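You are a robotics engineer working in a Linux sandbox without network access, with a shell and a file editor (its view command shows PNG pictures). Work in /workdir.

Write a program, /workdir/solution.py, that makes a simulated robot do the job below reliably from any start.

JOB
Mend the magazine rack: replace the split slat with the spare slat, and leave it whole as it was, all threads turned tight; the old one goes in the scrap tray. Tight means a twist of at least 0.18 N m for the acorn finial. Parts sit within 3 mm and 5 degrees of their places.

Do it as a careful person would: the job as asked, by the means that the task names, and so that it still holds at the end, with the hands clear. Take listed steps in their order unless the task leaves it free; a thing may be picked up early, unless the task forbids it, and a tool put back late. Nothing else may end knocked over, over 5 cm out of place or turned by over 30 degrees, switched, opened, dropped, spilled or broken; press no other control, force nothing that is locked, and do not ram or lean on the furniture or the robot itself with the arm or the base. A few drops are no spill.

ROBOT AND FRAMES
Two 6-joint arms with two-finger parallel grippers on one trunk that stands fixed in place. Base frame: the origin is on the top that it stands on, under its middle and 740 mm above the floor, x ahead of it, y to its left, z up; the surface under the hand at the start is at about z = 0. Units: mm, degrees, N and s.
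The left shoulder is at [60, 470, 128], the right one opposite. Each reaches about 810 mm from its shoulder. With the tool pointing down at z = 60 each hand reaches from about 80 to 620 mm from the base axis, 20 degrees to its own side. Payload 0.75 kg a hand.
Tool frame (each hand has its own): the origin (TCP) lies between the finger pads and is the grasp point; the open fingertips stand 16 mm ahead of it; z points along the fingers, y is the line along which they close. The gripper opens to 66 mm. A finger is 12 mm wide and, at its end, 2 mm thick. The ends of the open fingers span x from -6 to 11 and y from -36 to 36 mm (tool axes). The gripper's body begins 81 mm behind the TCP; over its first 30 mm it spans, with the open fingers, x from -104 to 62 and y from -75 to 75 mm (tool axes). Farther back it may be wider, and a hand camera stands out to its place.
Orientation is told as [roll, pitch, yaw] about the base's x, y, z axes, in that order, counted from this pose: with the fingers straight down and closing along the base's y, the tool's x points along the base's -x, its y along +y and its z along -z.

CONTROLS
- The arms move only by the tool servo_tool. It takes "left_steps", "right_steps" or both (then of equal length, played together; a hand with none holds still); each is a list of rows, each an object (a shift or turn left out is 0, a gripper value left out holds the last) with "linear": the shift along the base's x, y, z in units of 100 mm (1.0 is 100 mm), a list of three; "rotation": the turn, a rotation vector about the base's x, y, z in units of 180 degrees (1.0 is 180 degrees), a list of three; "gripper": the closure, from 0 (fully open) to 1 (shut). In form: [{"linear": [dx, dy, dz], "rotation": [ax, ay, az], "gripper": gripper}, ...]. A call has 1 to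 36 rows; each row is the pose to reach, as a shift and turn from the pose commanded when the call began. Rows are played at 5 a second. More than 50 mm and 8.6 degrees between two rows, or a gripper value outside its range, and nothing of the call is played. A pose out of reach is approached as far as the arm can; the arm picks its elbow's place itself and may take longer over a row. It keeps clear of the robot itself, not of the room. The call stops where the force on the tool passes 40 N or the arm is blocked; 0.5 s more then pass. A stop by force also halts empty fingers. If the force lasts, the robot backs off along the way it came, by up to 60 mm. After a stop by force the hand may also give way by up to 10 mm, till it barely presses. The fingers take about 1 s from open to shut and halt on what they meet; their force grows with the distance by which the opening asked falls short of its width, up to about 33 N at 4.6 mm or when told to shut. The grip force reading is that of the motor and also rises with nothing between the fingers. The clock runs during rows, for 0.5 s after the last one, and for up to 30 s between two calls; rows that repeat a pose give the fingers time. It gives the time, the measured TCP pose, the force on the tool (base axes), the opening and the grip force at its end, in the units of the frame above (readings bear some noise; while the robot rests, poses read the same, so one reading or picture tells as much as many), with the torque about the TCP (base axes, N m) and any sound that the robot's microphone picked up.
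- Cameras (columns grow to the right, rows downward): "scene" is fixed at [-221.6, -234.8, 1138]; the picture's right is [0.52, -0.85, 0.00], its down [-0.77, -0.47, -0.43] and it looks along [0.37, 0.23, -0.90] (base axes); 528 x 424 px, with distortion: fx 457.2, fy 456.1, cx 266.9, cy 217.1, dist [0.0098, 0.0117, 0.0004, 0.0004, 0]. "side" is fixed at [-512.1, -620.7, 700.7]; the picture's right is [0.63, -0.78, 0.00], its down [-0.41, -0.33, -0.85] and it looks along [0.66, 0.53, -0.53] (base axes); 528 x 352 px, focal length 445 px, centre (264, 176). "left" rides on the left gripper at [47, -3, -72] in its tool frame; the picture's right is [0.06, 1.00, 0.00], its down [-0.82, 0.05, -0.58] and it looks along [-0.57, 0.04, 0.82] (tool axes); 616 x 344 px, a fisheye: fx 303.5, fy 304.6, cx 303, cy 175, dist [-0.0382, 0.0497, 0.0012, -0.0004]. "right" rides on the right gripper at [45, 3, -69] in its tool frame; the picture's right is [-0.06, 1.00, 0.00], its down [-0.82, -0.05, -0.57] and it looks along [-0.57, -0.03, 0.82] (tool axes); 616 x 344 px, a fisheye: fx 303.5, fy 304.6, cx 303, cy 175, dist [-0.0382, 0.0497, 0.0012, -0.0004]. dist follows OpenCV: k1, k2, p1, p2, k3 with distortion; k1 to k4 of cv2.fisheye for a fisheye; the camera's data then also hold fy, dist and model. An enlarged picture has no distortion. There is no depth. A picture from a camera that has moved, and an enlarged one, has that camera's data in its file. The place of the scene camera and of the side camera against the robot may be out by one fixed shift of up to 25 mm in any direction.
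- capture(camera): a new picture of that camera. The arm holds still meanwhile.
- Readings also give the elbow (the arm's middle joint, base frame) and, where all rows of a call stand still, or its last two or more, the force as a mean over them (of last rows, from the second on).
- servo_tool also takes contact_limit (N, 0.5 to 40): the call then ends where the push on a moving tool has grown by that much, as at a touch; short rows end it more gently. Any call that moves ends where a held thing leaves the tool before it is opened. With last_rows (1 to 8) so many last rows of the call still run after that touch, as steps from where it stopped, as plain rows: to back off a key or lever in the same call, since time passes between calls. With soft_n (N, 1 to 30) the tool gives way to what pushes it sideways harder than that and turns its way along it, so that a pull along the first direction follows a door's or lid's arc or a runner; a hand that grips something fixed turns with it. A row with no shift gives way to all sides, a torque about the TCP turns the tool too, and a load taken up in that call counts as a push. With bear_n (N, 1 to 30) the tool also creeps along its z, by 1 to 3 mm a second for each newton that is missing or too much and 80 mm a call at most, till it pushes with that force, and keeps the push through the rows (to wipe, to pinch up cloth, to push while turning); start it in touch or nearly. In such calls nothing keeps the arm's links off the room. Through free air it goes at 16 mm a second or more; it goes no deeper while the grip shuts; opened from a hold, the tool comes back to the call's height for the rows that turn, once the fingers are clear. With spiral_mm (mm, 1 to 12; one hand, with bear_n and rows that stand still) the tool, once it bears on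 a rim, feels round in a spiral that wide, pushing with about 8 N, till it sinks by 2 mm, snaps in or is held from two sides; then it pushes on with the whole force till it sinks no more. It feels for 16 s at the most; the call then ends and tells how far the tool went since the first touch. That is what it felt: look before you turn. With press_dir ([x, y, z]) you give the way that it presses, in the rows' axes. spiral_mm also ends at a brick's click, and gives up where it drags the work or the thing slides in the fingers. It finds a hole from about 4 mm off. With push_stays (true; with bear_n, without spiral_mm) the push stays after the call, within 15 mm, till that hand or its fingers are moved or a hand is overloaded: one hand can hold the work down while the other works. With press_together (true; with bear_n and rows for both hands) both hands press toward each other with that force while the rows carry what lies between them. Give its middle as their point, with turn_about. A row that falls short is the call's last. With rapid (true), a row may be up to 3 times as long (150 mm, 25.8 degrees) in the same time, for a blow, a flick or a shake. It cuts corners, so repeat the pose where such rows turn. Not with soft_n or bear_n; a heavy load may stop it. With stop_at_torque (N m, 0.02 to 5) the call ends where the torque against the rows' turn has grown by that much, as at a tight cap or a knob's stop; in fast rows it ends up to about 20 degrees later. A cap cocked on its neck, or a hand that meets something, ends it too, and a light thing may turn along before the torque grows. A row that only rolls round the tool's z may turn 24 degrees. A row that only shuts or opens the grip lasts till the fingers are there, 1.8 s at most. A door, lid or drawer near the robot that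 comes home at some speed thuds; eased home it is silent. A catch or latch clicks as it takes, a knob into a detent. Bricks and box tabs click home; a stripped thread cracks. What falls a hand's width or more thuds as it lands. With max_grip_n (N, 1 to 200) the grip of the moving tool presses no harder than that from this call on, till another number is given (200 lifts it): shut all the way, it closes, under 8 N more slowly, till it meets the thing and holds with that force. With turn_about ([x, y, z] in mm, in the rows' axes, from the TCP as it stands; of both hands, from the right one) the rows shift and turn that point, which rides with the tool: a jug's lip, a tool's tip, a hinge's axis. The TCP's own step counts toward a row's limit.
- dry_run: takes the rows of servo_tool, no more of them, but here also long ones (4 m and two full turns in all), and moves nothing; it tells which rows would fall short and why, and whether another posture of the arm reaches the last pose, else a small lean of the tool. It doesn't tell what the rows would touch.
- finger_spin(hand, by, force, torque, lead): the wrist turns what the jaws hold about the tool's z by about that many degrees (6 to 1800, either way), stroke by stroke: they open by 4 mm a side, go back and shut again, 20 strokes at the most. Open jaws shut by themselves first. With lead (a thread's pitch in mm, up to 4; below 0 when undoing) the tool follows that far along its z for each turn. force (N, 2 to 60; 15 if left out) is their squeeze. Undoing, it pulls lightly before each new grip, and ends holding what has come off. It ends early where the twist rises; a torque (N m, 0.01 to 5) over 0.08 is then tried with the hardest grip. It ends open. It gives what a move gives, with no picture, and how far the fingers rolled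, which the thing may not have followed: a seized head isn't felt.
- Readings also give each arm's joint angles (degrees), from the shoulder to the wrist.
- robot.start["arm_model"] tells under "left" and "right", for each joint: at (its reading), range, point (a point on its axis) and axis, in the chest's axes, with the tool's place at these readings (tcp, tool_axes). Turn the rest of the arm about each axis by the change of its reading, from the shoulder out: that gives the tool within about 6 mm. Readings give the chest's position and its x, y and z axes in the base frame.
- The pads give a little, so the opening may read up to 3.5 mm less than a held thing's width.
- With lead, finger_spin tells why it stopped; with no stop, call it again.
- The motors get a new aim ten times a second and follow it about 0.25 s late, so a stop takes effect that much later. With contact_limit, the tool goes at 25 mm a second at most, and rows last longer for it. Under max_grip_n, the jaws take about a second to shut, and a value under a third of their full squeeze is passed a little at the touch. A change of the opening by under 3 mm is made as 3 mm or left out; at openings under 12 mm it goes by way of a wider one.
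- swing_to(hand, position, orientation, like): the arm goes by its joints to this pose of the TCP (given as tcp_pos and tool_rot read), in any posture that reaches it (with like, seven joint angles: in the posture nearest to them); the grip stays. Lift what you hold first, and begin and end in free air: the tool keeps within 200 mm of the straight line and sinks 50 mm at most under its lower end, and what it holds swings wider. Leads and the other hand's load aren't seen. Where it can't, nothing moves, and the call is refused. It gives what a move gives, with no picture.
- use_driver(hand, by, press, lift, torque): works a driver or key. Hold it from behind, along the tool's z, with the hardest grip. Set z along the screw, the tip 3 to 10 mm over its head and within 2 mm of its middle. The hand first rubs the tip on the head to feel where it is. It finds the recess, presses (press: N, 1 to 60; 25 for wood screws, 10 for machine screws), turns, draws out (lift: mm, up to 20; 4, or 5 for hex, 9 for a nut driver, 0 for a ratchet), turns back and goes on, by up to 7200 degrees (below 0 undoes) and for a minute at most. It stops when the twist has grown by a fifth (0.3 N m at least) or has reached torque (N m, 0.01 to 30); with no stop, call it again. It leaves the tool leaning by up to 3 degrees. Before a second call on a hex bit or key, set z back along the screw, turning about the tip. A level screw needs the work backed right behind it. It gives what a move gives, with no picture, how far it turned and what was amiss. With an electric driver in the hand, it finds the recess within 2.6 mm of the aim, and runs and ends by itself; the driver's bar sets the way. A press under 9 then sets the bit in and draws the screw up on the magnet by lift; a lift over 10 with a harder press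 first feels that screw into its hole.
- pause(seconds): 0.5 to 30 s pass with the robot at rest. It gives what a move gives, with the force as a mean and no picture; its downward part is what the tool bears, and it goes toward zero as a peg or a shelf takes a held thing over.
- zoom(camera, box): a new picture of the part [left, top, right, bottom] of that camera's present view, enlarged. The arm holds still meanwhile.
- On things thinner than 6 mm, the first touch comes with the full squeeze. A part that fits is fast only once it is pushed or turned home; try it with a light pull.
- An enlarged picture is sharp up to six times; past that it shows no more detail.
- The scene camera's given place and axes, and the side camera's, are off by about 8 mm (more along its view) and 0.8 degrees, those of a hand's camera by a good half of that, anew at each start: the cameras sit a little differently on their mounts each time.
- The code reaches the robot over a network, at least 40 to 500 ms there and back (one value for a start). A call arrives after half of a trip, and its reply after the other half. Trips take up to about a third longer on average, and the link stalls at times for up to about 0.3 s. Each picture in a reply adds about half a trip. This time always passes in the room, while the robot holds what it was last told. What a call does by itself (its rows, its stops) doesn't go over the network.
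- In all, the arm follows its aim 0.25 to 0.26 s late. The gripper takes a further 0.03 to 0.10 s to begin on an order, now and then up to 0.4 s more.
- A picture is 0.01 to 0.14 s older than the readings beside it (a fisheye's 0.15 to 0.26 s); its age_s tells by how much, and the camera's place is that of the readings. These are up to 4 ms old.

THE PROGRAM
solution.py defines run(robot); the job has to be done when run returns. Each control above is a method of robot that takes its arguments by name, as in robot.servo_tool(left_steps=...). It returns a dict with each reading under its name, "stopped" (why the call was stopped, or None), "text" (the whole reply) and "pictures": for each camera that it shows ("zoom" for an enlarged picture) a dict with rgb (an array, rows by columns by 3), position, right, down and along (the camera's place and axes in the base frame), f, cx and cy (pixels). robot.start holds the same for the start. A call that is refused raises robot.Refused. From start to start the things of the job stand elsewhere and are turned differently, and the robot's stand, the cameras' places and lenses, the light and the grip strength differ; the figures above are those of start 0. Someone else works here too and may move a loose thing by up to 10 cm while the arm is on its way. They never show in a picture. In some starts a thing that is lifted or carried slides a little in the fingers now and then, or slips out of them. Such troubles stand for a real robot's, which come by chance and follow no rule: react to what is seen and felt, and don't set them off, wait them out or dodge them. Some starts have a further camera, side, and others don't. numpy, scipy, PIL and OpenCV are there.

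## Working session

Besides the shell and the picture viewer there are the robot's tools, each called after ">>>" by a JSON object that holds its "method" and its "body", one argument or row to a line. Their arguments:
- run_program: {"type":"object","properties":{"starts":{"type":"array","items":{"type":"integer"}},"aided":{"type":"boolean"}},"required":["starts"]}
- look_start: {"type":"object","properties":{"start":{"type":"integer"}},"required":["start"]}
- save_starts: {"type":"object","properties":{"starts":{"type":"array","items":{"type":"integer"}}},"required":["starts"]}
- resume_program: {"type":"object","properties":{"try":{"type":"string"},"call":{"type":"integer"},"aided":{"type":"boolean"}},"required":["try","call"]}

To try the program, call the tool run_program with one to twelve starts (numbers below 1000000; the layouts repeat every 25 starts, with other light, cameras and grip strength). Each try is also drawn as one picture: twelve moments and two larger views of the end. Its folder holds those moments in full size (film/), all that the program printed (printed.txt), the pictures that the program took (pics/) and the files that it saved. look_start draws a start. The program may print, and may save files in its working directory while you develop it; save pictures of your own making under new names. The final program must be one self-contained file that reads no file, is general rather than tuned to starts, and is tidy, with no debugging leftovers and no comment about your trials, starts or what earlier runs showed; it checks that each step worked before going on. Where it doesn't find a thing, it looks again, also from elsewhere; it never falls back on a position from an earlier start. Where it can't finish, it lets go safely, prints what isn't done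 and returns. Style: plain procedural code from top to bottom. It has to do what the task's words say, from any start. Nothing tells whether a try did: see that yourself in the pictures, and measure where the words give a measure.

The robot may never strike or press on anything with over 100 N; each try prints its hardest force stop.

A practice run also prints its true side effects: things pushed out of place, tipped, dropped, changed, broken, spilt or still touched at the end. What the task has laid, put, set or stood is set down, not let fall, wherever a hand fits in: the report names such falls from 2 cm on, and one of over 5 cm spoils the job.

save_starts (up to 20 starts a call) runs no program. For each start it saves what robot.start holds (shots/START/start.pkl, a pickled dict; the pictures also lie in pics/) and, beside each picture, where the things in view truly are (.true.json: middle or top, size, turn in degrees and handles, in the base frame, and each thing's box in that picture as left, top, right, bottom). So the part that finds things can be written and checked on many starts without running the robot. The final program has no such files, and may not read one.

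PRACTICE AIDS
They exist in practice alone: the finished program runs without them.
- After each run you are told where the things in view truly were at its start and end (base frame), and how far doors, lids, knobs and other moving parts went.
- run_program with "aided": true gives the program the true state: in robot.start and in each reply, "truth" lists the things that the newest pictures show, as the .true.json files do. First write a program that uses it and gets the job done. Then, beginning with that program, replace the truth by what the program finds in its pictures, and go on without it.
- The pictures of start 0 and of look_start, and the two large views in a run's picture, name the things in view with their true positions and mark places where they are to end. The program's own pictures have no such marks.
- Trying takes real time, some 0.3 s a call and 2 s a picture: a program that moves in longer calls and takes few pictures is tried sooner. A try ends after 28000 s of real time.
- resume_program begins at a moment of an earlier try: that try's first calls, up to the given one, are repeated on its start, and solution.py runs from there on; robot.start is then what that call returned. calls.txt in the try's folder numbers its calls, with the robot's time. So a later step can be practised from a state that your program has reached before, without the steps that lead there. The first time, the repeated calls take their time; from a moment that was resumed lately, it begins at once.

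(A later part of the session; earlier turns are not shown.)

```bash
cd /workdir && cat src/e_motion.py src/g_room.py
```

```text
# ---------------------------------------------------------------- moving
# A joint comes to rest behind its command, by an amount that depends on the way it last went. The rows
# are led by that lag (first row: going down, second row: going up), which is learnt as the arm moves.

USUAL_LAG = np.array([[0.05, 1.8, 0.6, 0.25, 0.3, 0.3], [-0.05, 0.0, 0.0, -0.25, -0.35, -0.3]])
LOWEST_ANGLES = np.array([-76.5, -100, 16, -170, -100, -172])
HIGHEST_ANGLES = np.array([76.5, 68, 175, 170, 124, 172])
FULL_OPENING, HAND_LENGTH, ARM_LENGTH, CARRY_HEIGHT = 66.0, 200.0, 602.0, 290.0
OUT_OF_REACH = "out of reach"


def tool_pose(place, yaw, lean=0.0):
    """Fingers down, the hand's camera looking toward yaw; lean tips the fingers that way."""
    return pose(place, turn(Z * yaw) @ turn(-Y * lean) @ FINGERS_DOWN)


def angles_at(world, hand, tool, start=None):
    """What the joints read when the tool truly is at this pose, or None."""
    frames = world["frames"]
    ideal = inverse(base_error(world, hand, frames)) @ tool @ inverse(frames[hand + " tool"] @ frames[hand + " play"])
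    if start is None:
        waist, _, twist, _ = wrist_places(world, hand, ideal)
        start = np.array([-SIDE[hand] * waist, 0, 90, 0, 90, SIDE[hand] * twist])
    angles = angles_for(world, hand, ideal, start + frames[hand + " joints"])
    return None if angles is None else angles - frames[hand + " joints"]


def tool_yaw(tools):
    return np.degrees(np.arctan2(-tools[..., 0, 1], tools[..., 1, 1]))


def forearms(world, hand, tools):
    """For these poses of the tool: where the wrist is from the shoulder, and which way the forearm points."""
    shoulder = carry(base_error(world, hand, world["frames"]), np.add(world["chest"], world["models"][hand]["point"][1]))
    wrist = tools[..., :3, 3] - HAND_LENGTH * tools[..., :3, 2] - shoulder
    bearing, distance = np.arctan2(wrist[..., 1], wrist[..., 0]), np.linalg.norm(wrist, axis=-1)
    slope = np.arcsin(wrist[..., 2] / distance) - np.arccos(np.minimum(distance / ARM_LENGTH, 1))
    return wrist, np.stack([np.cos(slope) * np.cos(bearing), np.cos(slope) * np.sin(bearing), np.sin(slope)], -1)


def wrist_places(world, hand, tools):
    """Bearing and distance of the wrist from the shoulder, the hand's turn against the arm, and the wrist's bend."""
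    wrist, forearm = forearms(world, hand, tools)
    bearing = np.degrees(np.arctan2(wrist[..., 1], wrist[..., 0])) + SIDE[hand] * world["frames"][hand + " joints"][0]
    bend = np.degrees(np.arccos(np.clip(np.sum(forearm * tools[..., :3, 2], -1), -1, 1)))
    return bearing, np.linalg.norm(wrist, axis=-1), wrapped(tool_yaw(tools) - bearing), bend


def leeway(world, hand, tools):
    """About how far the poses lie within the arm's reach, in mm."""
    bearing, distance, twist, bend = wrist_places(world, hand, tools)
    return np.min([np.radians(76.3 - np.abs(bearing)) * distance - 10, 596 - distance, distance - 170,
                   4 * (160 - np.abs(twist)), 5 * (121 - bend)], 0)


def within_reach(world, hand, tool):
    """The nearest pose at the same height that the arm reaches well."""
    for _ in range(200):
        bearing, distance, _, bend = wrist_places(world, hand, tool)
        if abs(bearing) > 75:
            tool = shift(2) @ tool
        elif distance > (560 if bend > 121 else 597):
            tool = pose(-2 * turn(Z * bearing) @ X) @ tool
        elif bend > 121:
            tool = spin(-turn(Z * bearing) @ Y, tool[:3, 3]) @ tool
        else:
            break
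    return tool


def between(first, last, share):
    swing = turn_of(last[:3, :3] @ first[:3, :3].T)
    return pose(first[:3, 3] + share * (last[:3, 3] - first[:3, 3]), turn(share * swing) @ first[:3, :3])


def strides(first, last, step, swing):
    miss = offset(first, last)
    return int(np.ceil(max(np.linalg.norm(miss[:3]) / step, np.linalg.norm(miss[3:]) / swing, 1)))


def play(world, hand, commands, **options):
    """Plays commanded poses as rows. Gives why the arm stopped early, or None."""
    poses = [world["command"][hand]]
    for command in commands:
        first, count = poses[-1], strides(poses[-1], command, 48, 8.3)
        poses += [between(first, command, (k + 1) / count) for k in range(count)]
    for begin in range(0, len(poses) - 1, 36):
        first, batch = poses[begin], poses[begin + 1:begin + 37]
        rows = [{"linear": list((row[:3, 3] - first[:3, 3]) / 100),
                 "rotation": list(turn_of(row[:3, :3] @ first[:3, :3].T) / 180)} for row in batch]
        reply = take_reading(world, world["robot"].servo_tool(**{hand + "_steps": rows}, **options))
        world["command"][hand] = batch[-1]
        adrift = np.linalg.norm(read_pose(reply, hand)[:3, 3] - batch[-1][:3, 3]) > 35
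        if reply["stopped"] or adrift or "out of reach" in reply["text"]:
            lose_command(world, hand)
            return reply["stopped"] or OUT_OF_REACH
    return None


def lose_command(world, hand):
    world["command"][hand] = arm_chain(world, hand, world["angles"][hand] - world["lag"][hand].mean(0))[0]
    world["sure"][hand] = False


def regain_command(world, hand):
    """Makes the commanded pose known again, by commanding it outright."""
    command = world["command"][hand]
    orientation = Rotation.from_matrix(command[:3, :3] @ FINGERS_DOWN).as_euler("xyz", degrees=True)
    try:
        take_reading(world, world["robot"].swing_to(hand=hand, position=list(command[:3, 3]), orientation=list(orientation),
                                                    like=world["reading"][hand + "_joint angles"]))
        world["sure"][hand] = True
    except world["robot"].Refused:
        pass


def holds(world, hand, name):
    return abs(world["reading"][hand + "_opening"] - WIDTH[form(name)]) < 2.5


def move(world, hand, *stops, step=30.0, swing=6.0, hold=0, free=True, **options):
    """Takes the tool along straight lines through true poses. Gives why it stopped early, or None."""
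    lags = world["lag"][hand].copy()
    angles = begun = world["angles"][hand]
    commanded = angles_for(world, hand, world["command"][hand], angles)
    lag = lags.mean(0) if commanded is None else angles - commanded
    if free and np.linalg.norm(located(world, hand)[:3, 3] - stops[-1][:3, 3]) < 12:
        lags = np.array([np.clip(lag, lags[0], lags[0] + 1), np.clip(lag, lags[1] - 1, lags[1])])
    lag = np.clip(lag, lags[1], lags[0])
    lowest, highest = np.minimum(LOWEST_ANGLES, begun - 1), np.maximum(HIGHEST_ANGLES, begun + 1)
    first, commands = located(world, hand), []
    for stop in stops:
        count = strides(first, stop, step, swing)
        for k in range(count):
            ahead = angles_at(world, hand, between(first, stop, (k + 1) / count), angles)
            if ahead is None or np.any(ahead < lowest) or np.any(ahead > highest):
                return OUT_OF_REACH
            change, angles = ahead - angles, ahead
            lag = lag + np.clip(np.abs(change) / 0.12, 0, 1) * (np.where(change > 0, lags[1], lags[0]) - lag)
            commands.append(arm_chain(world, hand, angles - lag)[0])
        first = stop
    stopped = play(world, hand, commands + commands[-1:] * hold, **options)
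    if free and world["sure"][hand] and not stopped:
        went = (np.abs(change) > 0.12) & (np.abs(world["angles"][hand] - begun) > 0.3)
        way = ((change > 0).astype(int), np.arange(6))
        world["lag"][hand][way] += 0.3 * went * np.clip(world["angles"][hand] - angles + lag - world["lag"][hand][way], -1, 1)
        world["lag"][hand] = np.sort(world["lag"][hand], 0)[::-1].copy()
    MOVED(world, hand, stops[-1], stopped, change, angles, lag)
    name = held_by(world, hand)
    if name and stopped:
        take_reading(world, world["robot"].pause(seconds=1))
    if name and not holds(world, hand, name):
        lose_track(world, name)
        raise RuntimeError(f"the {name} slipped out of the fingers")
    return stopped


def give_up(world, hand, tool, why):
    """Notes a pose that the arm did not get to, so that it is not chosen again."""
    world["barred"].append(carry(tool, -Z * HAND_LENGTH))
    raise RuntimeError(f"the {hand} arm could not move on: {why}")


def reach(world, hand, *stops, within=1.5, tries=3, **options):
    """Moves through free air and corrects until the tool is within so many mm of the last pose."""
    stopped = move(world, hand, *stops, hold=1, **options)
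    for attempt in range(tries + 1):
        miss = offset(stops[-1], located(world, hand))
        if stopped and (stopped != OUT_OF_REACH or np.linalg.norm(miss[:3]) > within + 5):
            give_up(world, hand, stops[-1], stopped)
        if attempt == tries or np.linalg.norm(np.r_[miss[:3] / within, miss[3:] / (0.5 + within / 3)]) < 1:
            return
        if not world["sure"][hand]:
            regain_command(world, hand)
        stopped = move(world, hand, stops[-1], hold=1)


def raised(frame, height):
    return shift(z=height) @ frame


def at_height(frame, z):
    return raised(frame, z - frame[2, 3])


def overhead(world, hand, tool):
    """A pose in line with this one that is clear of all that stands on the bench; well clear, if the arm reaches."""
    for z in np.linspace(max(tool[2, 3], CARRY_HEIGHT + 30), CARRY_HEIGHT, 7):
        _, distance, _, bend = wrist_places(world, hand, at_height(tool, z))
        if distance < 590 and bend < 119:
            break
    return within_reach(world, hand, at_height(tool, z))


def travel(world, hand, goal, **options):
    """Up, across the way that the joints turn but with the hand's lean kept, and down to the goal."""
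    ends = [overhead(world, hand, end) for end in (located(world, hand), goal)]
    begin, end = angles_at(world, hand, ends[0], world["angles"][hand]), angles_at(world, hand, ends[1])
    if begin is None or end is None:
        raise RuntimeError(f"the {hand} arm does not reach that far")
    leans, stops = [spin(-Z * tool_yaw(tool)) @ tool for tool in ends], []
    for share in np.linspace(0, 1, int(np.abs(end - begin).max() / 15) + 2):
        swung, leaning = tool_at(world, hand, begin + share * (end - begin)), between(*leans, share)
        tool = pose(carry(swung, -Z * HAND_LENGTH), turn(Z * tool_yaw(swung)) @ leaning[:3, :3]) @ shift(z=HAND_LENGTH)
        stops.append(overhead(world, hand, at_height(tool, leaning[2, 3])))
    reach(world, hand, *stops, goal, **options)


def set_grip(world, hand, opening, **options):
    """Brings the fingers to an opening in mm (0 shuts them on what is there). Gives the opening reached."""
    rows = [{"gripper": float(np.clip(1 - opening / FULL_OPENING, 0, 1))}] * 2
    return take_reading(world, world["robot"].servo_tool(**{hand + "_steps": rows}, **options))[hand + "_opening"]


def roll(world, hand, degrees, step=20.0, **options):
    """Turns the wrist alone, anticlockwise as seen from behind the hand."""
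    first = world["command"][hand]
    count = int(np.ceil(abs(degrees) / step))
    rows = [{"rotation": list(-first[:3, 2] * wrapped(degrees * (k + 1) / count) / 180)} for k in range(count)]
    reply = take_reading(world, world["robot"].servo_tool(**{hand + "_steps": rows}, **options))
    world["command"][hand] = first @ spin(-Z * degrees)
    if reply["stopped"]:
        lose_command(world, hand)
    return reply["stopped"]


def wrist_angle(world, hand):
    """How far the wrist is turned anticlockwise from the middle of its range."""
    tool, rates = arm_chain(world, hand, world["angles"][hand])
    return -world["angles"][hand][5] * np.sign(rates[3:, 5] @ tool[:3, 2])


# ---------------------------------------------------------------- where there is room

ARM_FOOT = [lathed([(105, 0), (105, 25)], ROBOT, 12), lathed([(100, 0), (110, 90), (110, 160), (85, 260)], ROBOT, 16)]
# The trunk, the wall behind the bench, and the feet of the arms.
FIXTURES = [lathed([(45, 0), (45, 400)], ROBOT, 8), block((585, 600), (-720, 570), (0, 800), PAPER)] + [
    part for side in (-1, 1) for part in placed(ARM_FOOT, shift(60, side * 470))]
WORK_AREA = np.array([[20.0, -480.0], [510.0, 500.0]])
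# Where each kind of part is best set down (as by the left hand), so that room is left for the others.
PARK_NEAR = {"finial": (400, 262), "rail": (560, 230), "slat": (360, 620)}
RACK_FOOT = edge_points([block((-14, DEPTH + 14), (-150, 150), (0, 30), WALNUT)], 10)
LEAN, GRIP_SPARE, FOREARM_RADIUS = 15.0, 24.0, 35.0


def rack_at(place):
    return placed([BULK["rack"]], place)


def obstacles(world, *without):
    return FIXTURES + [placed([BULK[form(name)]], located(world, name))[0] for name in world["shapes"]
                       if name not in without and world["parent"][name] is None]


def gaps_to(solids, points):
    """How far each set of points stays from all of the solids."""
    points = points.astype(np.float32)
    return np.min([(points @ planes[:, :3].T + planes[:, 3]).max(-1).min(-1)
                   for planes in (part["planes"].astype(np.float32) for part in solids)], 0)


def room(solids, frames, points):
    """How far the points, carried by each of the frames, stay from all of the solids."""
    return gaps_to(solids, np.einsum("...ij,nj->...ni", frames[..., :3, :3], points) + frames[..., None, :3, 3])


def hand_points(opening):
    fingers = finger_solids(opening)[:6]
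    return np.vstack([edge_points(HAND_BODY, 25), np.unique(edge_points(fingers, 30).round(), axis=0)])


def grip_on(name, hand, along=12.0, lean=0.0):
    """The tool's pose in the frame of a part; on a bar the wrist leans toward the hand's own side."""
    if kind(name) == "finial":
        return tool_pose(Z * GRIP_HEIGHT[form(name)], 90, lean)
    return tool_pose((0, SIDE[hand] * along, GRIP_HEIGHT[form(name)]), -90 * SIDE[hand], LEAN + lean)


def fit_for_work(hand, name, grip):
    """Whether a part lies in this grip about as it has to for fitting it."""
    miss = offset(grip_on(name, hand, 0), grip)
    return np.linalg.norm(miss[:3]) < 35 and np.linalg.norm(miss[3:]) < 10


def well_held(world, hand, name):
    return fit_for_work(hand, name, inverse(world["frames"][name]))


def ease(world, hand, name, tools, solids):
    """The least of the room for hand and forearm and of the arm's leeway, at these poses and on the way down to them."""
    above = tools.copy()
    above[:, 2, 3] = CARRY_HEIGHT
    wrists, directions = tools[:, :3, 3] - HAND_LENGTH * tools[:, :3, 2], forearms(world, hand, tools)[1]
    forearm = wrists[:, None] - np.arange(0, 200, 20)[:, None] * directions[:, None]
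    return np.min([room(solids, tools, hand_points(WIDTH[form(name)] + GRIP_SPARE)), gaps_to(solids, forearm) - FOREARM_RADIUS,
                   10 + leeway(world, hand, tools), np.maximum(10 + leeway(world, hand, above), 2),
                   *[np.linalg.norm(wrists - wrist, axis=1) / 2 - 12 for wrist in world["barred"]]], 0)


def ways_to_take(name, hand):
    """For each way: how far the part's frame is turned, as its symmetry allows, the grip, and its drawback."""
    if form(name) == "fallen finial":  # The fingers point toward its foot, so that it can be stood up.
        return [(0, spin(Z * yaw) @ grip_on(name, hand, lean=lean), 0) for yaw, lean in ((0, 45), (180, -38))]
    if form(name) == "finial":
        return [(yaw, grip_on(name, hand, lean=lean), 11 * (lean != 0) + 0.02 * abs(lean))
                for yaw in range(0, 360, 15) for lean in (0, 30, -20, -35)]
    if form(name) == "fallen slat":  # The middle is left for the other hand.
        return [(yaw, grip_on(name, hand, along), 0.1 * (95 - along)) for yaw in (0, 180) for along in (95, 70, 45, 20, 0)]
    return [(yaw, grip_on(name, hand, along, lean),
             11 * (abs(along) > 25 or lean != 0) + 0.02 * (abs(along - 12) + abs(lean)) + yaw / 90)
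            for yaw in (0, 180) for along in (12, 0, -12, 22, -22, 45, -45, 70, -70, 95, -95) for lean in (0, 20, -45)]


def choose_grip(world, name, hands, solids):
    """How to take a part from the bench: the room left, the hand, the part's frame as it is turned, and the grip."""
    choices = []
    for hand in hands:
        ways = [(located(world, name) @ spin(Z * yaw), grip, drawback) for yaw, grip, drawback in ways_to_take(name, hand)]
        tools = np.array([frame @ grip for frame, grip, _ in ways])
        eases, twists = ease(world, hand, name, tools, solids), wrist_places(world, hand, tools)[2]
        for (frame, grip, drawback), room_left, twist in zip(ways, eases, twists):
            repeats = sum(part == name and np.allclose(grip, used) for part, used in world["makeshift grips"])
            merit = min(room_left, 18) - drawback - 8 * repeats - 0.002 * abs(twist) + 0.01 * SIDE[hand] * frame[1, 3]
            choices.append((merit if room_left > 0 else room_left - 100, room_left, hand, frame, grip))
    return max(choices, key=lambda choice: choice[0])[1:]


def parking_places(world, hand, name, spacing, yaws):
    """Free places on the bench where the hand can set its part down, each with the ease of that and of taking it again."""
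    solids = obstacles(world) + [part for place in world["rack's way"] for part in rack_at(place)]
    grid = bench_grid(*WORK_AREA, spacing).reshape(-1, 3) + Z * STANDS_AT[form(name)]
    frames = np.concatenate([np.tile(spin(Z * yaw), (len(grid), 1, 1)) for yaw in yaws])
    frames[:, :3, 3] = np.tile(grid, (len(yaws), 1))
    grip, points = inverse(world["frames"][name]), edge_points([BULK[form(name)]], 15)
    frames = frames[leeway(world, hand, frames @ grip) > 5]
    frames = frames[room(FIXTURES, frames @ grip, edge_points(HAND_BODY, 40)) > 14]
    corners = np.einsum("fij,nj->fni", frames[:, :2, :3], points) + frames[:, None, :2, 3]
    frames = frames[np.all((corners > WORK_AREA[0] - 15) & (corners < WORK_AREA[1]), axis=(1, 2))]
    gaps = room(solids, frames, np.vstack([points, points + np.sign(points) * X * GRIP_SPARE / 2]))
    frames, gaps = frames[gaps > 6], gaps[gaps > 6]
    enough = np.minimum(gaps / 3, 6.5) if kind(name) == "slat" else np.minimum(gaps / 1.5, 18)
    eases = np.minimum(enough, ease(world, hand, name, frames @ grip, solids))
    frames, eases = frames[eases > 2], eases[eases > 2]
    again = [ease(world, hand, name, frames @ spin(Z * yaw) @ grip_on(name, hand), solids) - yaw / 180 for yaw in (0, 180)]
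    return frames, np.minimum(eases, np.max(again, 0))


def parking_place(world, hand, name):
    """Where to set a part down: square to the bench, if there is room for that."""
    frames, scores = parking_places(world, hand, name, 10.0, range(0, 360, 90))
    if not np.any(scores > 4):
        frames, scores = parking_places(world, hand, name, 15.0, range(0, 360, 15))
    if len(frames) == 0:
        raise RuntimeError(f"there is no room to set the {name} down")
    tools = frames @ inverse(world["frames"][name])
    twists = wrist_places(world, hand, tools)[2] - wrist_places(world, hand, located(world, hand))[2]
    detours = 0.02 * np.linalg.norm(frames[:, :2, 3] * (1, SIDE[hand]) - PARK_NEAR[kind(name)], axis=1) + 0.005 * np.abs(twists)
    return frames[np.argmax(scores - detours - 100 * (scores <= 2))]


def tray_place(world, hand, name):
    options = [(x, yaw) for x in (0, 6, -6, 12, -12) for yaw in (0, 180)]
    frames = np.array([located(world, "tray") @ upright(x, 0, TRAY_FLOOR + STANDS_AT[form(name)], yaw) for x, yaw in options])
    scores = np.minimum(ease(world, hand, name, frames @ inverse(world["frames"][name]), obstacles(world, "tray")), 12)
    return frames[np.argmax(scores - [0.3 * abs(x) for x, _ in options])]


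def viewpoint(hand):
    """From where, in the rack's frame, this hand watches the other one's work."""
    return tool_pose((60, SIDE[hand] * 215, 250), -108 * SIDE[hand], 25)


def rack_grip(hand):
    return tool_pose((DEPTH, SIDE[hand] * 12, RAIL_TOP - 3), -90 * SIDE[hand], LEAN)


def working_leeway(world, racks):
    """How well both arms reach the side of the rack that comes apart."""
    return np.min([leeway(world, hand, racks @ tool) for hand in HANDS for tool in (
        slat_seat(0) @ grip_on("slat", hand, 0), shift(z=CARRY_HEIGHT) @ grip_on("slat", hand), viewpoint(hand),
        tool_pose((0, SIDE[hand] * POST_Y, CARRY_HEIGHT), 0))], 0)


def crowding(gaps):
    return 40 * np.exp(-np.maximum(gaps, -30) / 8)


def working_places(world, *without):
    """The best places for the rack to be worked on, each with its merit."""
    grid = bench_grid((170, -100), (231, 101), 4.0).reshape(-1, 3)
    racks = np.array([upright(*point, yaw) for point in grid for yaw in range(-20, 21, 4)])
    reach_left = working_leeway(world, racks)
    racks, reach_left = racks[reach_left > 2], reach_left[reach_left > 2]
    merits = 0.6 * np.minimum(reach_left, 20) - 0.3 * np.degrees(np.abs(racks[:, 1, 0]))
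    merits -= crowding(room(obstacles(world, "rack", *without), racks, RACK_FOOT))
    return [(racks[k], merits[k]) for k in np.argsort(-merits)[:40]]


def home_places(world):
    """Where the rack stood, and places close by in case something is in the way there now."""
    return [(located(world, "home") @ shift(x, y), -np.hypot(x, y) - 40 * (x != 0 or y != 0))
            for x in range(-30, 31, 15) for y in range(-30, 31, 15)]


def places_clear_of(world, hand, name, tool):
    """Places close to the rack's present one, each with the merit of the room that it leaves this hand at this pose."""
    places = [shift(x, y) @ located(world, "rack") for x in range(-90, 91, 15) for y in range(-90, 91, 15)]
    return [(place, 2 * min(ease(world, hand, name, tool[None], rack_at(place))[0], 15)) for place in places]


def plan_slide(world, goals, *without):
    """The best way to slide the rack to one of the goals: the room that it leaves, the hand, and its stops."""
    first, solids = located(world, "rack"), obstacles(world, "rack", *without)
    plans = []
    for goal, merit in goals:
        for corner in (between(first, goal, 0.5), upright(first[0, 3], goal[1, 3], 0, heading(goal)),
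                       upright(goal[0, 3], first[1, 3], 0, heading(first))):
            way = np.array([between(*leg, share) for leg in ((first, corner), (corner, goal)) for share in (0.3, 0.6, 1)])
            length = np.linalg.norm(np.diff([first[:3, 3], corner[:3, 3], goal[:3, 3]], axis=0), axis=1).sum()
            gaps = room(solids, way, RACK_FOOT)
            for hand in HANDS:
                tools = np.array([first, corner, goal, raised(first, 45), raised(goal, 45)]) @ rack_grip(hand)
                reach_left = leeway(world, hand, tools).min()
                worth = merit - crowding(gaps).mean() - 0.02 * length + 0.2 * min(reach_left, 35) - 100 * (reach_left < 0)
                plans.append((worth, gaps.min(), hand, [corner, goal]))
    return max(plans, key=lambda plan: plan[0])[1:]
```

```bash
cd /workdir && cat src/c_things.py; cat test_drop2.py; ls runs | tail -30
```

```text
# ---------------------------------------------------------------- the shapes of the things

HAND_BODY = [block(*spans, ROBOT) for spans in (
    ((-32, 32), (-76, 76), (-112, -78)), ((-106, -25), (-26, 26), (-145, -80)),
    ((30, 64), (-18, 18), (-100, -58)), ((-40, 40), (-40, 40), (-235, -110)))]


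def finger_solids(opening):
    """The two blades of a gripper in its tool frame, then all that lies behind them."""
    blade = [(7.7, 0, 16), (7.7, 2, 16), (-2, 0, 16), (-2, 2, 16), (15, 3.6, -20), (15, 17.5, -20),
             (-29.5, 7.7, -60), (-29.5, 25, -60), (15, 7.7, -60)]
    bulge = [(18 + 11 * np.cos(a), y, -30 + 11 * np.sin(a)) for a in np.arange(8) * np.pi / 4 for y in (5, 33)]
    root = [(x, y, z) for x in (-20, 20) for y, z in ((12, -25), (20, -25), (12, -60), (40, -60))]
    return [solid((np.array(shape) + Y * opening / 2) * [1, side, 1], ROBOT)
            for shape in (blade, bulge, root) for side in (-1, 1)] + HAND_BODY


# A slat's frame has its origin in the middle, y along it and z up; so has the rail's.
SLAT_END, SLAT_HEIGHT = 130.0, 24.85
SLAT = [block((-6, 6), (-108, 108), (-9.4, 9.4), ASH, 0.6)] + [
    solid([(x, side * y, up * z) for x in (-6, 6) for up in (-1, 1)
           for y, z in ((108, 10.4), (110, 12.4), (128, 12.4), (130, 10.4))], ASH, 0.4) for side in (-1, 1)]
RAIL = [block((-16, 16), (-156, 156), (-8, 8), WALNUT, 1.0)]
# Each kind of bar as its middle and its two ends.
PIECES = {"slat": SLAT, "rail": [block((-16, 16), ys, (-8, 8), WALNUT, 1.0) for ys in ((-130, 130), (-156, -130), (130, 156))]}
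# A finial's frame has its origin in the middle of its foot.
FINIAL = [lathed(profile, WALNUT) for profile in (
    [(11, 0), (11, 3.8), (9.2, 7.6)], [(9.2, 7.6), (11.2, 12.5)],
    [(11.2, 12.5), (14.1, 15.2), (14.1, 26.2), (10.7, 33.1), (3.6, 38)])]
TRAY_FLOOR = 4.0
TRAY = [block((-60, 60), (-155, 155), (0, TRAY_FLOOR), RED)] + [
    block(xs, ys, (TRAY_FLOOR, 35), RED) for side in (-1, 1)
    for xs, ys in (((side * 57, side * 60), (-155, 155)), ((-57, 57), (side * 152, side * 155)))]
# The leaflet leans back on a stand; its frame has its origin under the middle of its lower edge.
LEAFLET = placed([block((0, 1.5), (-210, 210), (0, 303), PAPER)], shift(2, 0, 3) @ spin(Y * 30))

# The rack's frame has its origin on the bench, under the middle of the side that comes apart; x points
# to the other side.
DEPTH, POST_Y, POST_TOP, RAIL_TOP, STUD_TOP, SLAT_FLOOR = 124.0, 136.0, 196.0, 212.0, 222.7, 44.0
LOOSE_GAP, PITCH = 6.0, 1.0
STUD = [lathed([(2.9, POST_TOP), (2.9, STUD_TOP - 1.2), (1.9, STUD_TOP)], STEEL, 12)]


def kind(name):
    return name.split()[-1]


def form(name):
    """A part that has fallen over goes by a name of its own, with a frame of its own that is level."""
    return "fallen " * name.startswith("fallen ") + kind(name)


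def postures(name):
    name = name.removeprefix("fallen ")
    return [name, "fallen " + name] if kind(name) in TOPPLED else [name]


def slat_seat(level):
    return shift(z=SLAT_FLOOR + (level + 0.5) * SLAT_HEIGHT)


# Where each part that comes off belongs, from the first to come off to the last.
SEATS = {"right finial": shift(0, -POST_Y, RAIL_TOP), "left finial": shift(0, POST_Y, RAIL_TOP),
         "top rail": shift(z=POST_TOP + 8), **{f"number {level + 1} slat": slat_seat(level) for level in range(5, -1, -1)}}


def rack_solids(fitted):
    """The frame of the rack with those of its parts that are fitted."""
    slats = sum(kind(name) == "slat" for name in fitted)
    parts = [block((7, DEPTH - 7), (-126, 126), (18, 24), ASH)]
    for x in (0, DEPTH):
        parts.append(block((x - 7, x + 7), (-122, 122), (18, 44), WALNUT, 1.0))
    for side, finial in ((-1, "right finial"), (1, "left finial")):
        y = side * POST_Y
        parts.append(block((DEPTH - 14, DEPTH + 14), (y - 14, y + 14), (0, POST_TOP), WALNUT, 1.0))
        parts.append(block((-14, 14), (side * 130.8, side * 150), (0, POST_TOP), WALNUT, 1.0))
        parts += [block(xs, (side * 122, side * 130.8), (0, POST_TOP), WALNUT, 1.0) for xs in ((-14, -6.3), (6.3, 14))]
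        parts += [block((14, DEPTH - 14), (y - 7, y + 7), zs, WALNUT, 1.0) for zs in ((18, 44), (156, 182))]
        parts.append(block((DEPTH / 2 - 20, DEPTH / 2 + 20), (y - 4, y + 4), (44, 156), ASH, 0.5))
        parts += placed(FINIAL, shift(DEPTH, y, RAIL_TOP))
        parts += placed(FINIAL, SEATS[finial]) if finial in fitted else placed(STUD, shift(y=y))
    parts += placed(RAIL, shift(DEPTH, 0, POST_TOP + 8))
    parts += [block((x - 6, x + 6), (-130, 130), (47, SLAT_FLOOR + count * SLAT_HEIGHT - 3), ASH, 0.6)
              for x, count in ((0, slats), (DEPTH, 6)) if count]
    if "top rail" in fitted:
        parts += placed(RAIL, SEATS["top rail"])
    elif slats:
        parts += placed(SLAT[1:], slat_seat(slats - 1))
    return parts


# How a part that has fallen over lies in its level frame; a finial rocks either way from this on its round head.
TOPPLED = {"slat": spin(Y * 90), "finial": spin(X * 104) @ shift(z=-22)}
SHAPES = {"slat": SLAT, "rail": RAIL, "finial": FINIAL, "tray": TRAY, "leaflet": LEAFLET,
          "fallen slat": placed(SLAT, TOPPLED["slat"]), "fallen finial": placed(FINIAL, TOPPLED["finial"])}
# For each form of thing: one convex solid that holds it, the height of its origin when it is on the
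# bench, and the flat patches (frame, half width, half length) by whose colour it is spotted.
BULK = {"slat": block((-6, 6), (-130, 130), (-12.4, 12.4), ASH), "rail": RAIL[0],
        "finial": block((-14, 14), (-14, 14), (0, 38), WALNUT), "tray": block((-60, 60), (-155, 155), (0, 35), RED),
        "rack": block((-16, DEPTH + 16), (-156, 156), (0, 250), WALNUT),
        "leaflet": solid([(x, y, z) for y in (-210, 210) for x, z in ((0, 0), (193, 0), (150, 266), (160, 266))], PAPER),
        "fallen slat": block((-12.4, 12.4), (-130, 130), (-6, 6), ASH),
        "fallen finial": block((-14, 14), (-16, 22), (-14, 14), WALNUT)}
STANDS_AT = {"slat": 12.4, "rail": 8.0, "finial": 0.0, "tray": 0.0, "rack": 0.0, "leaflet": 0.0,
             "fallen slat": 6.0, "fallen finial": 14.3}
PATCHES = {"slat": [(shift(z=3), 2, 124)], "rail": [(shift(z=4), 11, 150)], "finial": [(shift(z=20), 7, 7)],
           "tray": [(shift(z=20), 52, 147)], "rack": [(shift(x, 0, 206), 11, 150) for x in (0, DEPTH)],
           "leaflet": [(shift(78, 0, 134) @ spin(-Y * 60), 144, 203)],
           "fallen slat": [(shift(z=4), 4, 124)], "fallen finial": [(shift(y=2), 7, 7)]}
BARS = ("slat", "rail")
# The opening that the fingers read on each form of part, and the height of the grip over its origin.
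WIDTH = {"slat": 10.8, "rail": 31.1, "finial": 26.2, "fallen slat": 17.6, "fallen finial": 26.2}
GRIP_HEIGHT = {"slat": 8.0, "rail": 10.5, "finial": 25.0, "fallen slat": 14.0, "fallen finial": 5.0}


def edge_points(solids, spacing=20.0):
    return np.vstack([np.linspace(first, last, int(np.linalg.norm(last - first) / spacing) + 2)
                      for part in solids for first, last in part["ends"]])
import sys,os,pickle; sys.path.insert(0,'/workdir')
import devrun, numpy as np
G=devrun.G
DS=[28,45,55,70,85,100,115,130]
def run(robot):
    for k in range(99):
        try: os.close(os.open('/tmp/slots/%d'%k,os.O_CREAT|os.O_EXCL)); break
        except OSError: pass
    d=[DS[k%len(DS)]]; print('drop at',d)
    f=G['reach']
    def reach(w,hand,*stops,**o):
        if d and G['held_by'](w,hand)=='top rail' and len(stops)>2:
            p0=G['located'](w,hand); pts=[p0]+list(stops); fine=[G['between'](a,b,s) for a,b in zip(pts,pts[1:]) for s in np.linspace(0,1,20)]
            n=next(i for i,T in enumerate(fine) if np.linalg.norm((T-p0)[:2,3])>d[0]); d.pop()
            f(w,hand,stops[0],fine[n],within=8); G['open_for'](w,hand,'top rail'); G['set_grip'](w,hand,0)
            G['move'](w,hand,G['raised'](fine[n],5))
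        return f(w,hand,*stops,**o)
    G['reach']=reach
    devrun.drive(robot,until=6)
045_start66
045_start91
046_start1000
046_start1001
046_start1002
046_start1003
046_start1004
046_start1005
046_start1006
046_start1007
046_start1008
046_start1009
046_start1010
046_start1011
047_start202
047_start205
047_start207
047_start208
047_start209
047_start214
047_start215
047_start222
048_start202
048_start205
048_start207
048_start208
048_start209
048_start214
048_start215
048_start222
```

```bash
cd /workdir && ls runs/048_start207 && grep -v "^fit\|^MOVED\|^sight" runs/048_start207/log.txt | tail -80 | cut -c1-220
```

```text
calls.txt
dump.pkl
film
film.png
fit001.jpg
fit002.jpg
fit003.jpg
fit004.jpg
fit005.jpg
fit006.jpg
fit007.jpg
fit008.jpg
fit009.jpg
fit010.jpg
fit011.jpg
fit012.jpg
fit013.jpg
fit014.jpg
fit015.jpg
fit016.jpg
fit017.jpg
fit018.jpg
fit019.jpg
fit020.jpg
fit021.jpg
fit022.jpg
fit023.jpg
fit024.jpg
fit025.jpg
fit026.jpg
fit027.jpg
fit028.jpg
fit029.jpg
fit030.jpg
fit031.jpg
fit032.jpg
fit033.jpg
fit034.jpg
fit035.jpg
fit036.jpg
fit037.jpg
fit038.jpg
fit039.jpg
fit040.jpg
fit041.jpg
fit042.jpg
fit043.jpg
fit044.jpg
fit045.jpg
fit046.jpg
fit047.jpg
fit048.jpg
fit049.jpg
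fit050.jpg
fit051.jpg
fit052.jpg
fit053.jpg
fit054.jpg
fit055.jpg
fit056.jpg
fit057.jpg
fit058.jpg
fit059.jpg
fit060.jpg
fit061.jpg
fit062.jpg
fit063.jpg
fit064.jpg
fit065.jpg
fit066.jpg
fit067.jpg
fit068.jpg
fit069.jpg
fit070.jpg
fit071.jpg
fit072.jpg
fit073.jpg
fit074.jpg
fit075.jpg
fit076.jpg
fit077.jpg
fit078.jpg
fit079.jpg
fit080.jpg
fit081.jpg
fit082.jpg
fit083.jpg
fit084.jpg
fit085.jpg
fit086.jpg
fit087.jpg
fit088.jpg
fit089.jpg
fit090.jpg
fit091.jpg
fit092.jpg
fit093.jpg
fit094.jpg
fit095.jpg
fit096.jpg
fit097.jpg
fit098.jpg
fit099.jpg
fit100.jpg
fit101.jpg
fit102.jpg
fit103.jpg
fit104.jpg
fit105.jpg
fit106.jpg
fit107.jpg
fit108.jpg
fit109.jpg
fit110.jpg
fit111.jpg
fit112.jpg
fit113.jpg
fit114.jpg
fit115.jpg
fit116.jpg
fit117.jpg
fit118.jpg
fit119.jpg
fit120.jpg
fit121.jpg
fit122.jpg
fit123.jpg
fit124.jpg
fit125.jpg
fit126.jpg
fit127.jpg
fit128.jpg
fit129.jpg
fit130.jpg
fit131.jpg
fit132.jpg
fit133.jpg
fit134.jpg
fit135.jpg
fit136.jpg
fit137.jpg
fit138.jpg
fit139.jpg
fit140.jpg
fit141.jpg
fit142.jpg
fit143.jpg
fit144.jpg
fit145.jpg
fit146.jpg
fit147.jpg
fit148.jpg
fit149.jpg
fit150.jpg
fit151.jpg
fit152.jpg
fit153.jpg
fit154.jpg
fit155.jpg
fit156.jpg
fit157.jpg
fit158.jpg
fit159.jpg
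fit160.jpg
fit161.jpg
fit162.jpg
fit163.jpg
fit164.jpg
fit165.jpg
fit166.jpg
fit167.jpg
fit168.jpg
fit169.jpg
fit170.jpg
fit171.jpg
fit172.jpg
fit173.jpg
fit174.jpg
fit175.jpg
fit176.jpg
fit177.jpg
fit178.jpg
fit179.jpg
fit180.jpg
fit181.jpg
fit182.jpg
fit183.jpg
fit184.jpg
fit185.jpg
fit186.jpg
fit187.jpg
fit188.jpg
fit189.jpg
fit190.jpg
fit191.jpg
fit192.jpg
fit193.jpg
fit194.jpg
fit195.jpg
fit196.jpg
fit197.jpg
fit198.jpg
fit199.jpg
fit200.jpg
fit201.jpg
fit202.jpg
fit203.jpg
fit204.jpg
fit205.jpg
fit206.jpg
fit207.jpg
fit208.jpg
fit209.jpg
fit210.jpg
fit211.jpg
fit212.jpg
fit213.jpg
fit214.jpg
fit215.jpg
fit216.jpg
fit217.jpg
fit218.jpg
fit219.jpg
fit220.jpg
fit221.jpg
fit222.jpg
fit223.jpg
fit224.jpg
fit225.jpg
fit226.jpg
fit227.jpg
fit228.jpg
fit229.jpg
fit230.jpg
fit231.jpg
fit232.jpg
fit233.jpg
fit234.jpg
fit235.jpg
fit236.jpg
fit237.jpg
fit238.jpg
fit239.jpg
fit240.jpg
fit241.jpg
fit242.jpg
fit243.jpg
fit244.jpg
fit245.jpg
fit246.jpg
fit247.jpg
fit248.jpg
fit249.jpg
fit250.jpg
fit251.jpg
fit252.jpg
fit253.jpg
fit254.jpg
fit255.jpg
fit256.jpg
fit257.jpg
fit258.jpg
fit259.jpg
fit260.jpg
fit261.jpg
fit262.jpg
fit263.jpg
fit264.jpg
fit265.jpg
fit266.jpg
fit267.jpg
fit268.jpg
fit269.jpg
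fit270.jpg
fit271.jpg
fit272.jpg
fit273.jpg
fit274.jpg
fit275.jpg
fit276.jpg
fit277.jpg
fit278.jpg
fit279.jpg
fit280.jpg
fit281.jpg
fit282.jpg
fit283.jpg
fit284.jpg
fit285.jpg
fit286.jpg
fit287.jpg
fit288.jpg
fit289.jpg
fit290.jpg
fit291.jpg
fit292.jpg
fit293.jpg
fit294.jpg
fit295.jpg
fit296.jpg
log.txt
pics
printed.txt
solution.py
step01.pkl
step02.pkl
step03.pkl
step04.pkl
step05.pkl
step06.pkl
truth.jsonl
    if (unscrew if kind(name) == "finial" else take_bar)(world, hand, posture):
       ~~~~~~~~~~~~~~~~~~~~~~~~~~~~~~~~~~~~~~~~~~~~~~~~~^^^^^^^^^^^^^^^^^^^^^^
  File "/workdir/src/h_skills.py", line 416, in take_bar
    reach(world, hand, located(world, "rack") @ grip, step=12, within=1.5)
    ~~~~~^^^^^^^^^^^^^^^^^^^^^^^^^^^^^^^^^^^^^^^^^^^^^^^^^^^^^^^^^^^^^^^^^
  File "solution.py", line 17, in reach
    return f(w,hand,*stops,**o)
  File "/workdir/src/e_motion.py", line 172, in reach
    give_up(world, hand, stops[-1], stopped)
    ~~~~~~~^^^^^^^^^^^^^^^^^^^^^^^^^^^^^^^^^
  File "/workdir/src/e_motion.py", line 163, in give_up
    raise RuntimeError(f"the {hand} arm could not move on: {why}")
RuntimeError: the left arm could not move on: stopped in row 5 (left hand): the force on the tool passed its limit at 47 N (the readings are from after the stop); the commanded pose is now the measured one

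mv 706 l [250. 400. 340.] err [-1.6 -1.2  3.3] [-0.3 -0.3 -0. ] dq [ 0.3 -0.2 -0.6  0.2  0.4  0.4] F [6.0, -2.1, 6.0] o 65.9  ?
mv 711 l [268.2 194.1 310.2] err [0.1 0.5 2.2] [-0.2 -0.  -0.3] dq [-0.2  0.  -0.4  0.2  0.4 -0.2] F [5.4, -3.3, 5.7] o 65.9  ?
  see 293 left camera f303 rack share 0.48 n 209 step [-0.38  0.17 -0.25  0.04  0.05 -0.03] sur 0.6 sd [0.31 0.4  0.31 0.08 0.1  0.07] 
mv 716 l [295.3  64.4 214.4] err [ 1.5 -0.9 13.5] [-1.6 -0.8 -0.1] dq [-0.1 -0.7 -1.4  0.1  0.4 -0.2] F [5.5, -9.3, 16.9] o 54.8  ?
mv 718 l [295.3  64.4 214.4] err [ 0.9 -0.7 13.2] [-1.8 -1.4 -0.4] dq [ 0.1 -1.3 -0.5 -0.3 -0.5 -0.3] F [0.4, -0.3, 15.6] o 55.1  
mv 719 l [295.3  64.4 214.4] err [ 0.9 -0.7 13.2] [-1.8 -1.4 -0.4] dq [ 0.1 -1.3 -0.5 -0.3 -0.5 -0.3] F [0.7, -2.1, 17.0] o 55.1  
mv 720 l [295.3  64.4 214.4] err [ 1.  -0.7 13.2] [-1.8 -1.4 -0.4] dq [ 0.1 -1.2 -0.6 -0.3 -0.4 -0.3] F [1.2, -2.4, 17.2] o 55.1  
  see 294 left camera f303 rack share 0.54 n 222 step [ 0.26  0.22 -0.3   0.01  0.04  0.02] sur 1.0 sd [0.26 0.24 0.16 0.05 0.09 0.05] 
STOPPED call 364 stopped in row 5 (left hand): the force on the tool passed its limit at 45 N (the readings are from after the stop); the commanded pose is now the measured one
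mv 722 l [295.3  64.5 174.4] err [-0.4  0.4 53.5] [-3.9 -3.   0.2] dq [ 0.3 -3.5 -4.7 -0.6  3.3  0.4] F [-6.5, 10.7, -8.1] o 54.8 stopped in row 5 (left hand): the force on the tool passed its limit at 45 N (the readings
Traceback (most recent call last):
  File "/workdir/src/i_job.py", line 160, in persist
    step(world, *details)
    ~~~~^^^^^^^^^^^^^^^^^
  File "/workdir/src/i_job.py", line 74, in take_off
    park(world, take(world, name))
                ~~~~^^^^^^^^^^^^^
  File "/workdir/src/i_job.py", line 17, in take
    if (unscrew if kind(name) == "finial" else take_bar)(world, hand, posture):
       ~~~~~~~~~~~~~~~~~~~~~~~~~~~~~~~~~~~~~~~~~~~~~~~~~^^^^^^^^^^^^^^^^^^^^^^
  File "/workdir/src/h_skills.py", line 416, in take_bar
    reach(world, hand, located(world, "rack") @ grip, step=12, within=1.5)
    ~~~~~^^^^^^^^^^^^^^^^^^^^^^^^^^^^^^^^^^^^^^^^^^^^^^^^^^^^^^^^^^^^^^^^^
  File "solution.py", line 17, in reach
    return f(w,hand,*stops,**o)
  File "/workdir/src/e_motion.py", line 172, in reach
    give_up(world, hand, stops[-1], stopped)
    ~~~~~~~^^^^^^^^^^^^^^^^^^^^^^^^^^^^^^^^^
  File "/workdir/src/e_motion.py", line 163, in give_up
    raise RuntimeError(f"the {hand} arm could not move on: {why}")
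RuntimeError: the left arm could not move on: stopped in row 5 (left hand): the force on the tool passed its limit at 45 N (the readings are from after the stop); the commanded pose is now the measured one

mv 729 l [250. 400. 340.] err [-0.9 -0.5  1. ] [-0.3 -0.2  0.2] dq [ 0.1 -0.2 -0.1  0.2 -0.   0.4] F [5.7, -2.6, 5.8] o 65.9  ?
mv 734 l [268.2 194.1 310.2] err [1.6 0.6 0.4] [-0.1 -0.1 -0. ] dq [-0.3  0.1 -0.2  0.   0.  -0.3] F [4.2, -3.7, 3.3] o 65.9  ?
  see 295 left camera f303 rack share 0.47 n 213 step [-0.72  0.09 -0.09  0.01  0.06 -0.06] sur 0.8 sd [0.3  0.4  0.31 0.08 0.1  0.07] 
mv 739 l [295.3  64.4 214.4] err [ 1.  -1.  13.5] [-1.7 -0.9 -0.1] dq [-0.1 -0.9 -1.2  0.   0.2 -0.1] F [5.5, -11.4, 17.0] o 54.8  ?
mv 741 l [295.3  64.4 214.4] err [ 0.7 -0.7 13.4] [-1.9 -1.2 -0.4] dq [ 0.  -1.3 -0.6 -0.1 -0.4 -0.4] F [0.1, -0.2, 14.5] o 55.1  
mv 742 l [295.3  64.4 214.4] err [ 0.7 -0.7 13.4] [-1.9 -1.2 -0.4] dq [ 0.  -1.3 -0.6 -0.1 -0.4 -0.4] F [0.3, 0.5, 14.5] o 55.1  
mv 744 l [295.3  64.4 214.4] err [ 0.7 -0.7 13.4] [-1.9 -1.2 -0.4] dq [ 0.  -1.3 -0.6 -0.1 -0.4 -0.4] F [0.1, -0.3, 15.0] o 55.1  
  see 296 left camera f303 rack share 0.55 n 225 step [-0.05  0.05 -0.08 -0.01  0.05  0.05] sur 0.7 sd [0.26 0.23 0.16 0.05 0.09 0.05] 
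STOPPED call 377 stopped in row 5 (left hand): the force on the tool passed its limit at 44 N (the readings are from after the stop); the commanded pose is now the measured one
mv 746 l [295.3  64.5 174.4] err [-0.2  0.9 53.7] [-4.  -2.9 -0. ] dq [ 0.2 -3.6 -4.5 -0.4  3.2  0.1] F [-6.6, 11.9, -7.1] o 54.8 stopped in row 5 (left hand): the force on the tool passed its limit at 44 N (the readings
Traceback (most recent call last):
  File "/workdir/src/i_job.py", line 160, in persist
    step(world, *details)
    ~~~~^^^^^^^^^^^^^^^^^
  File "/workdir/src/i_job.py", line 74, in take_off
    park(world, take(world, name))
                ~~~~^^^^^^^^^^^^^
  File "/workdir/src/i_job.py", line 17, in take
    if (unscrew if kind(name) == "finial" else take_bar)(world, hand, posture):
       ~~~~~~~~~~~~~~~~~~~~~~~~~~~~~~~~~~~~~~~~~~~~~~~~~^^^^^^^^^^^^^^^^^^^^^^
  File "/workdir/src/h_skills.py", line 416, in take_bar
    reach(world, hand, located(world, "rack") @ grip, step=12, within=1.5)
    ~~~~~^^^^^^^^^^^^^^^^^^^^^^^^^^^^^^^^^^^^^^^^^^^^^^^^^^^^^^^^^^^^^^^^^
  File "solution.py", line 17, in reach
    return f(w,hand,*stops,**o)
  File "/workdir/src/e_motion.py", line 172, in reach
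    give_up(world, hand, stops[-1], stopped)
    ~~~~~~~^^^^^^^^^^^^^^^^^^^^^^^^^^^^^^^^^
  File "/workdir/src/e_motion.py", line 163, in give_up
    raise RuntimeError(f"the {hand} arm could not move on: {why}")
RuntimeError: the left arm could not move on: stopped in row 5 (left hand): the force on the tool passed its limit at 44 N (the readings are from after the stop); the commanded pose is now the measured one

SAVED step06 clock 745.6
   at call 377
```

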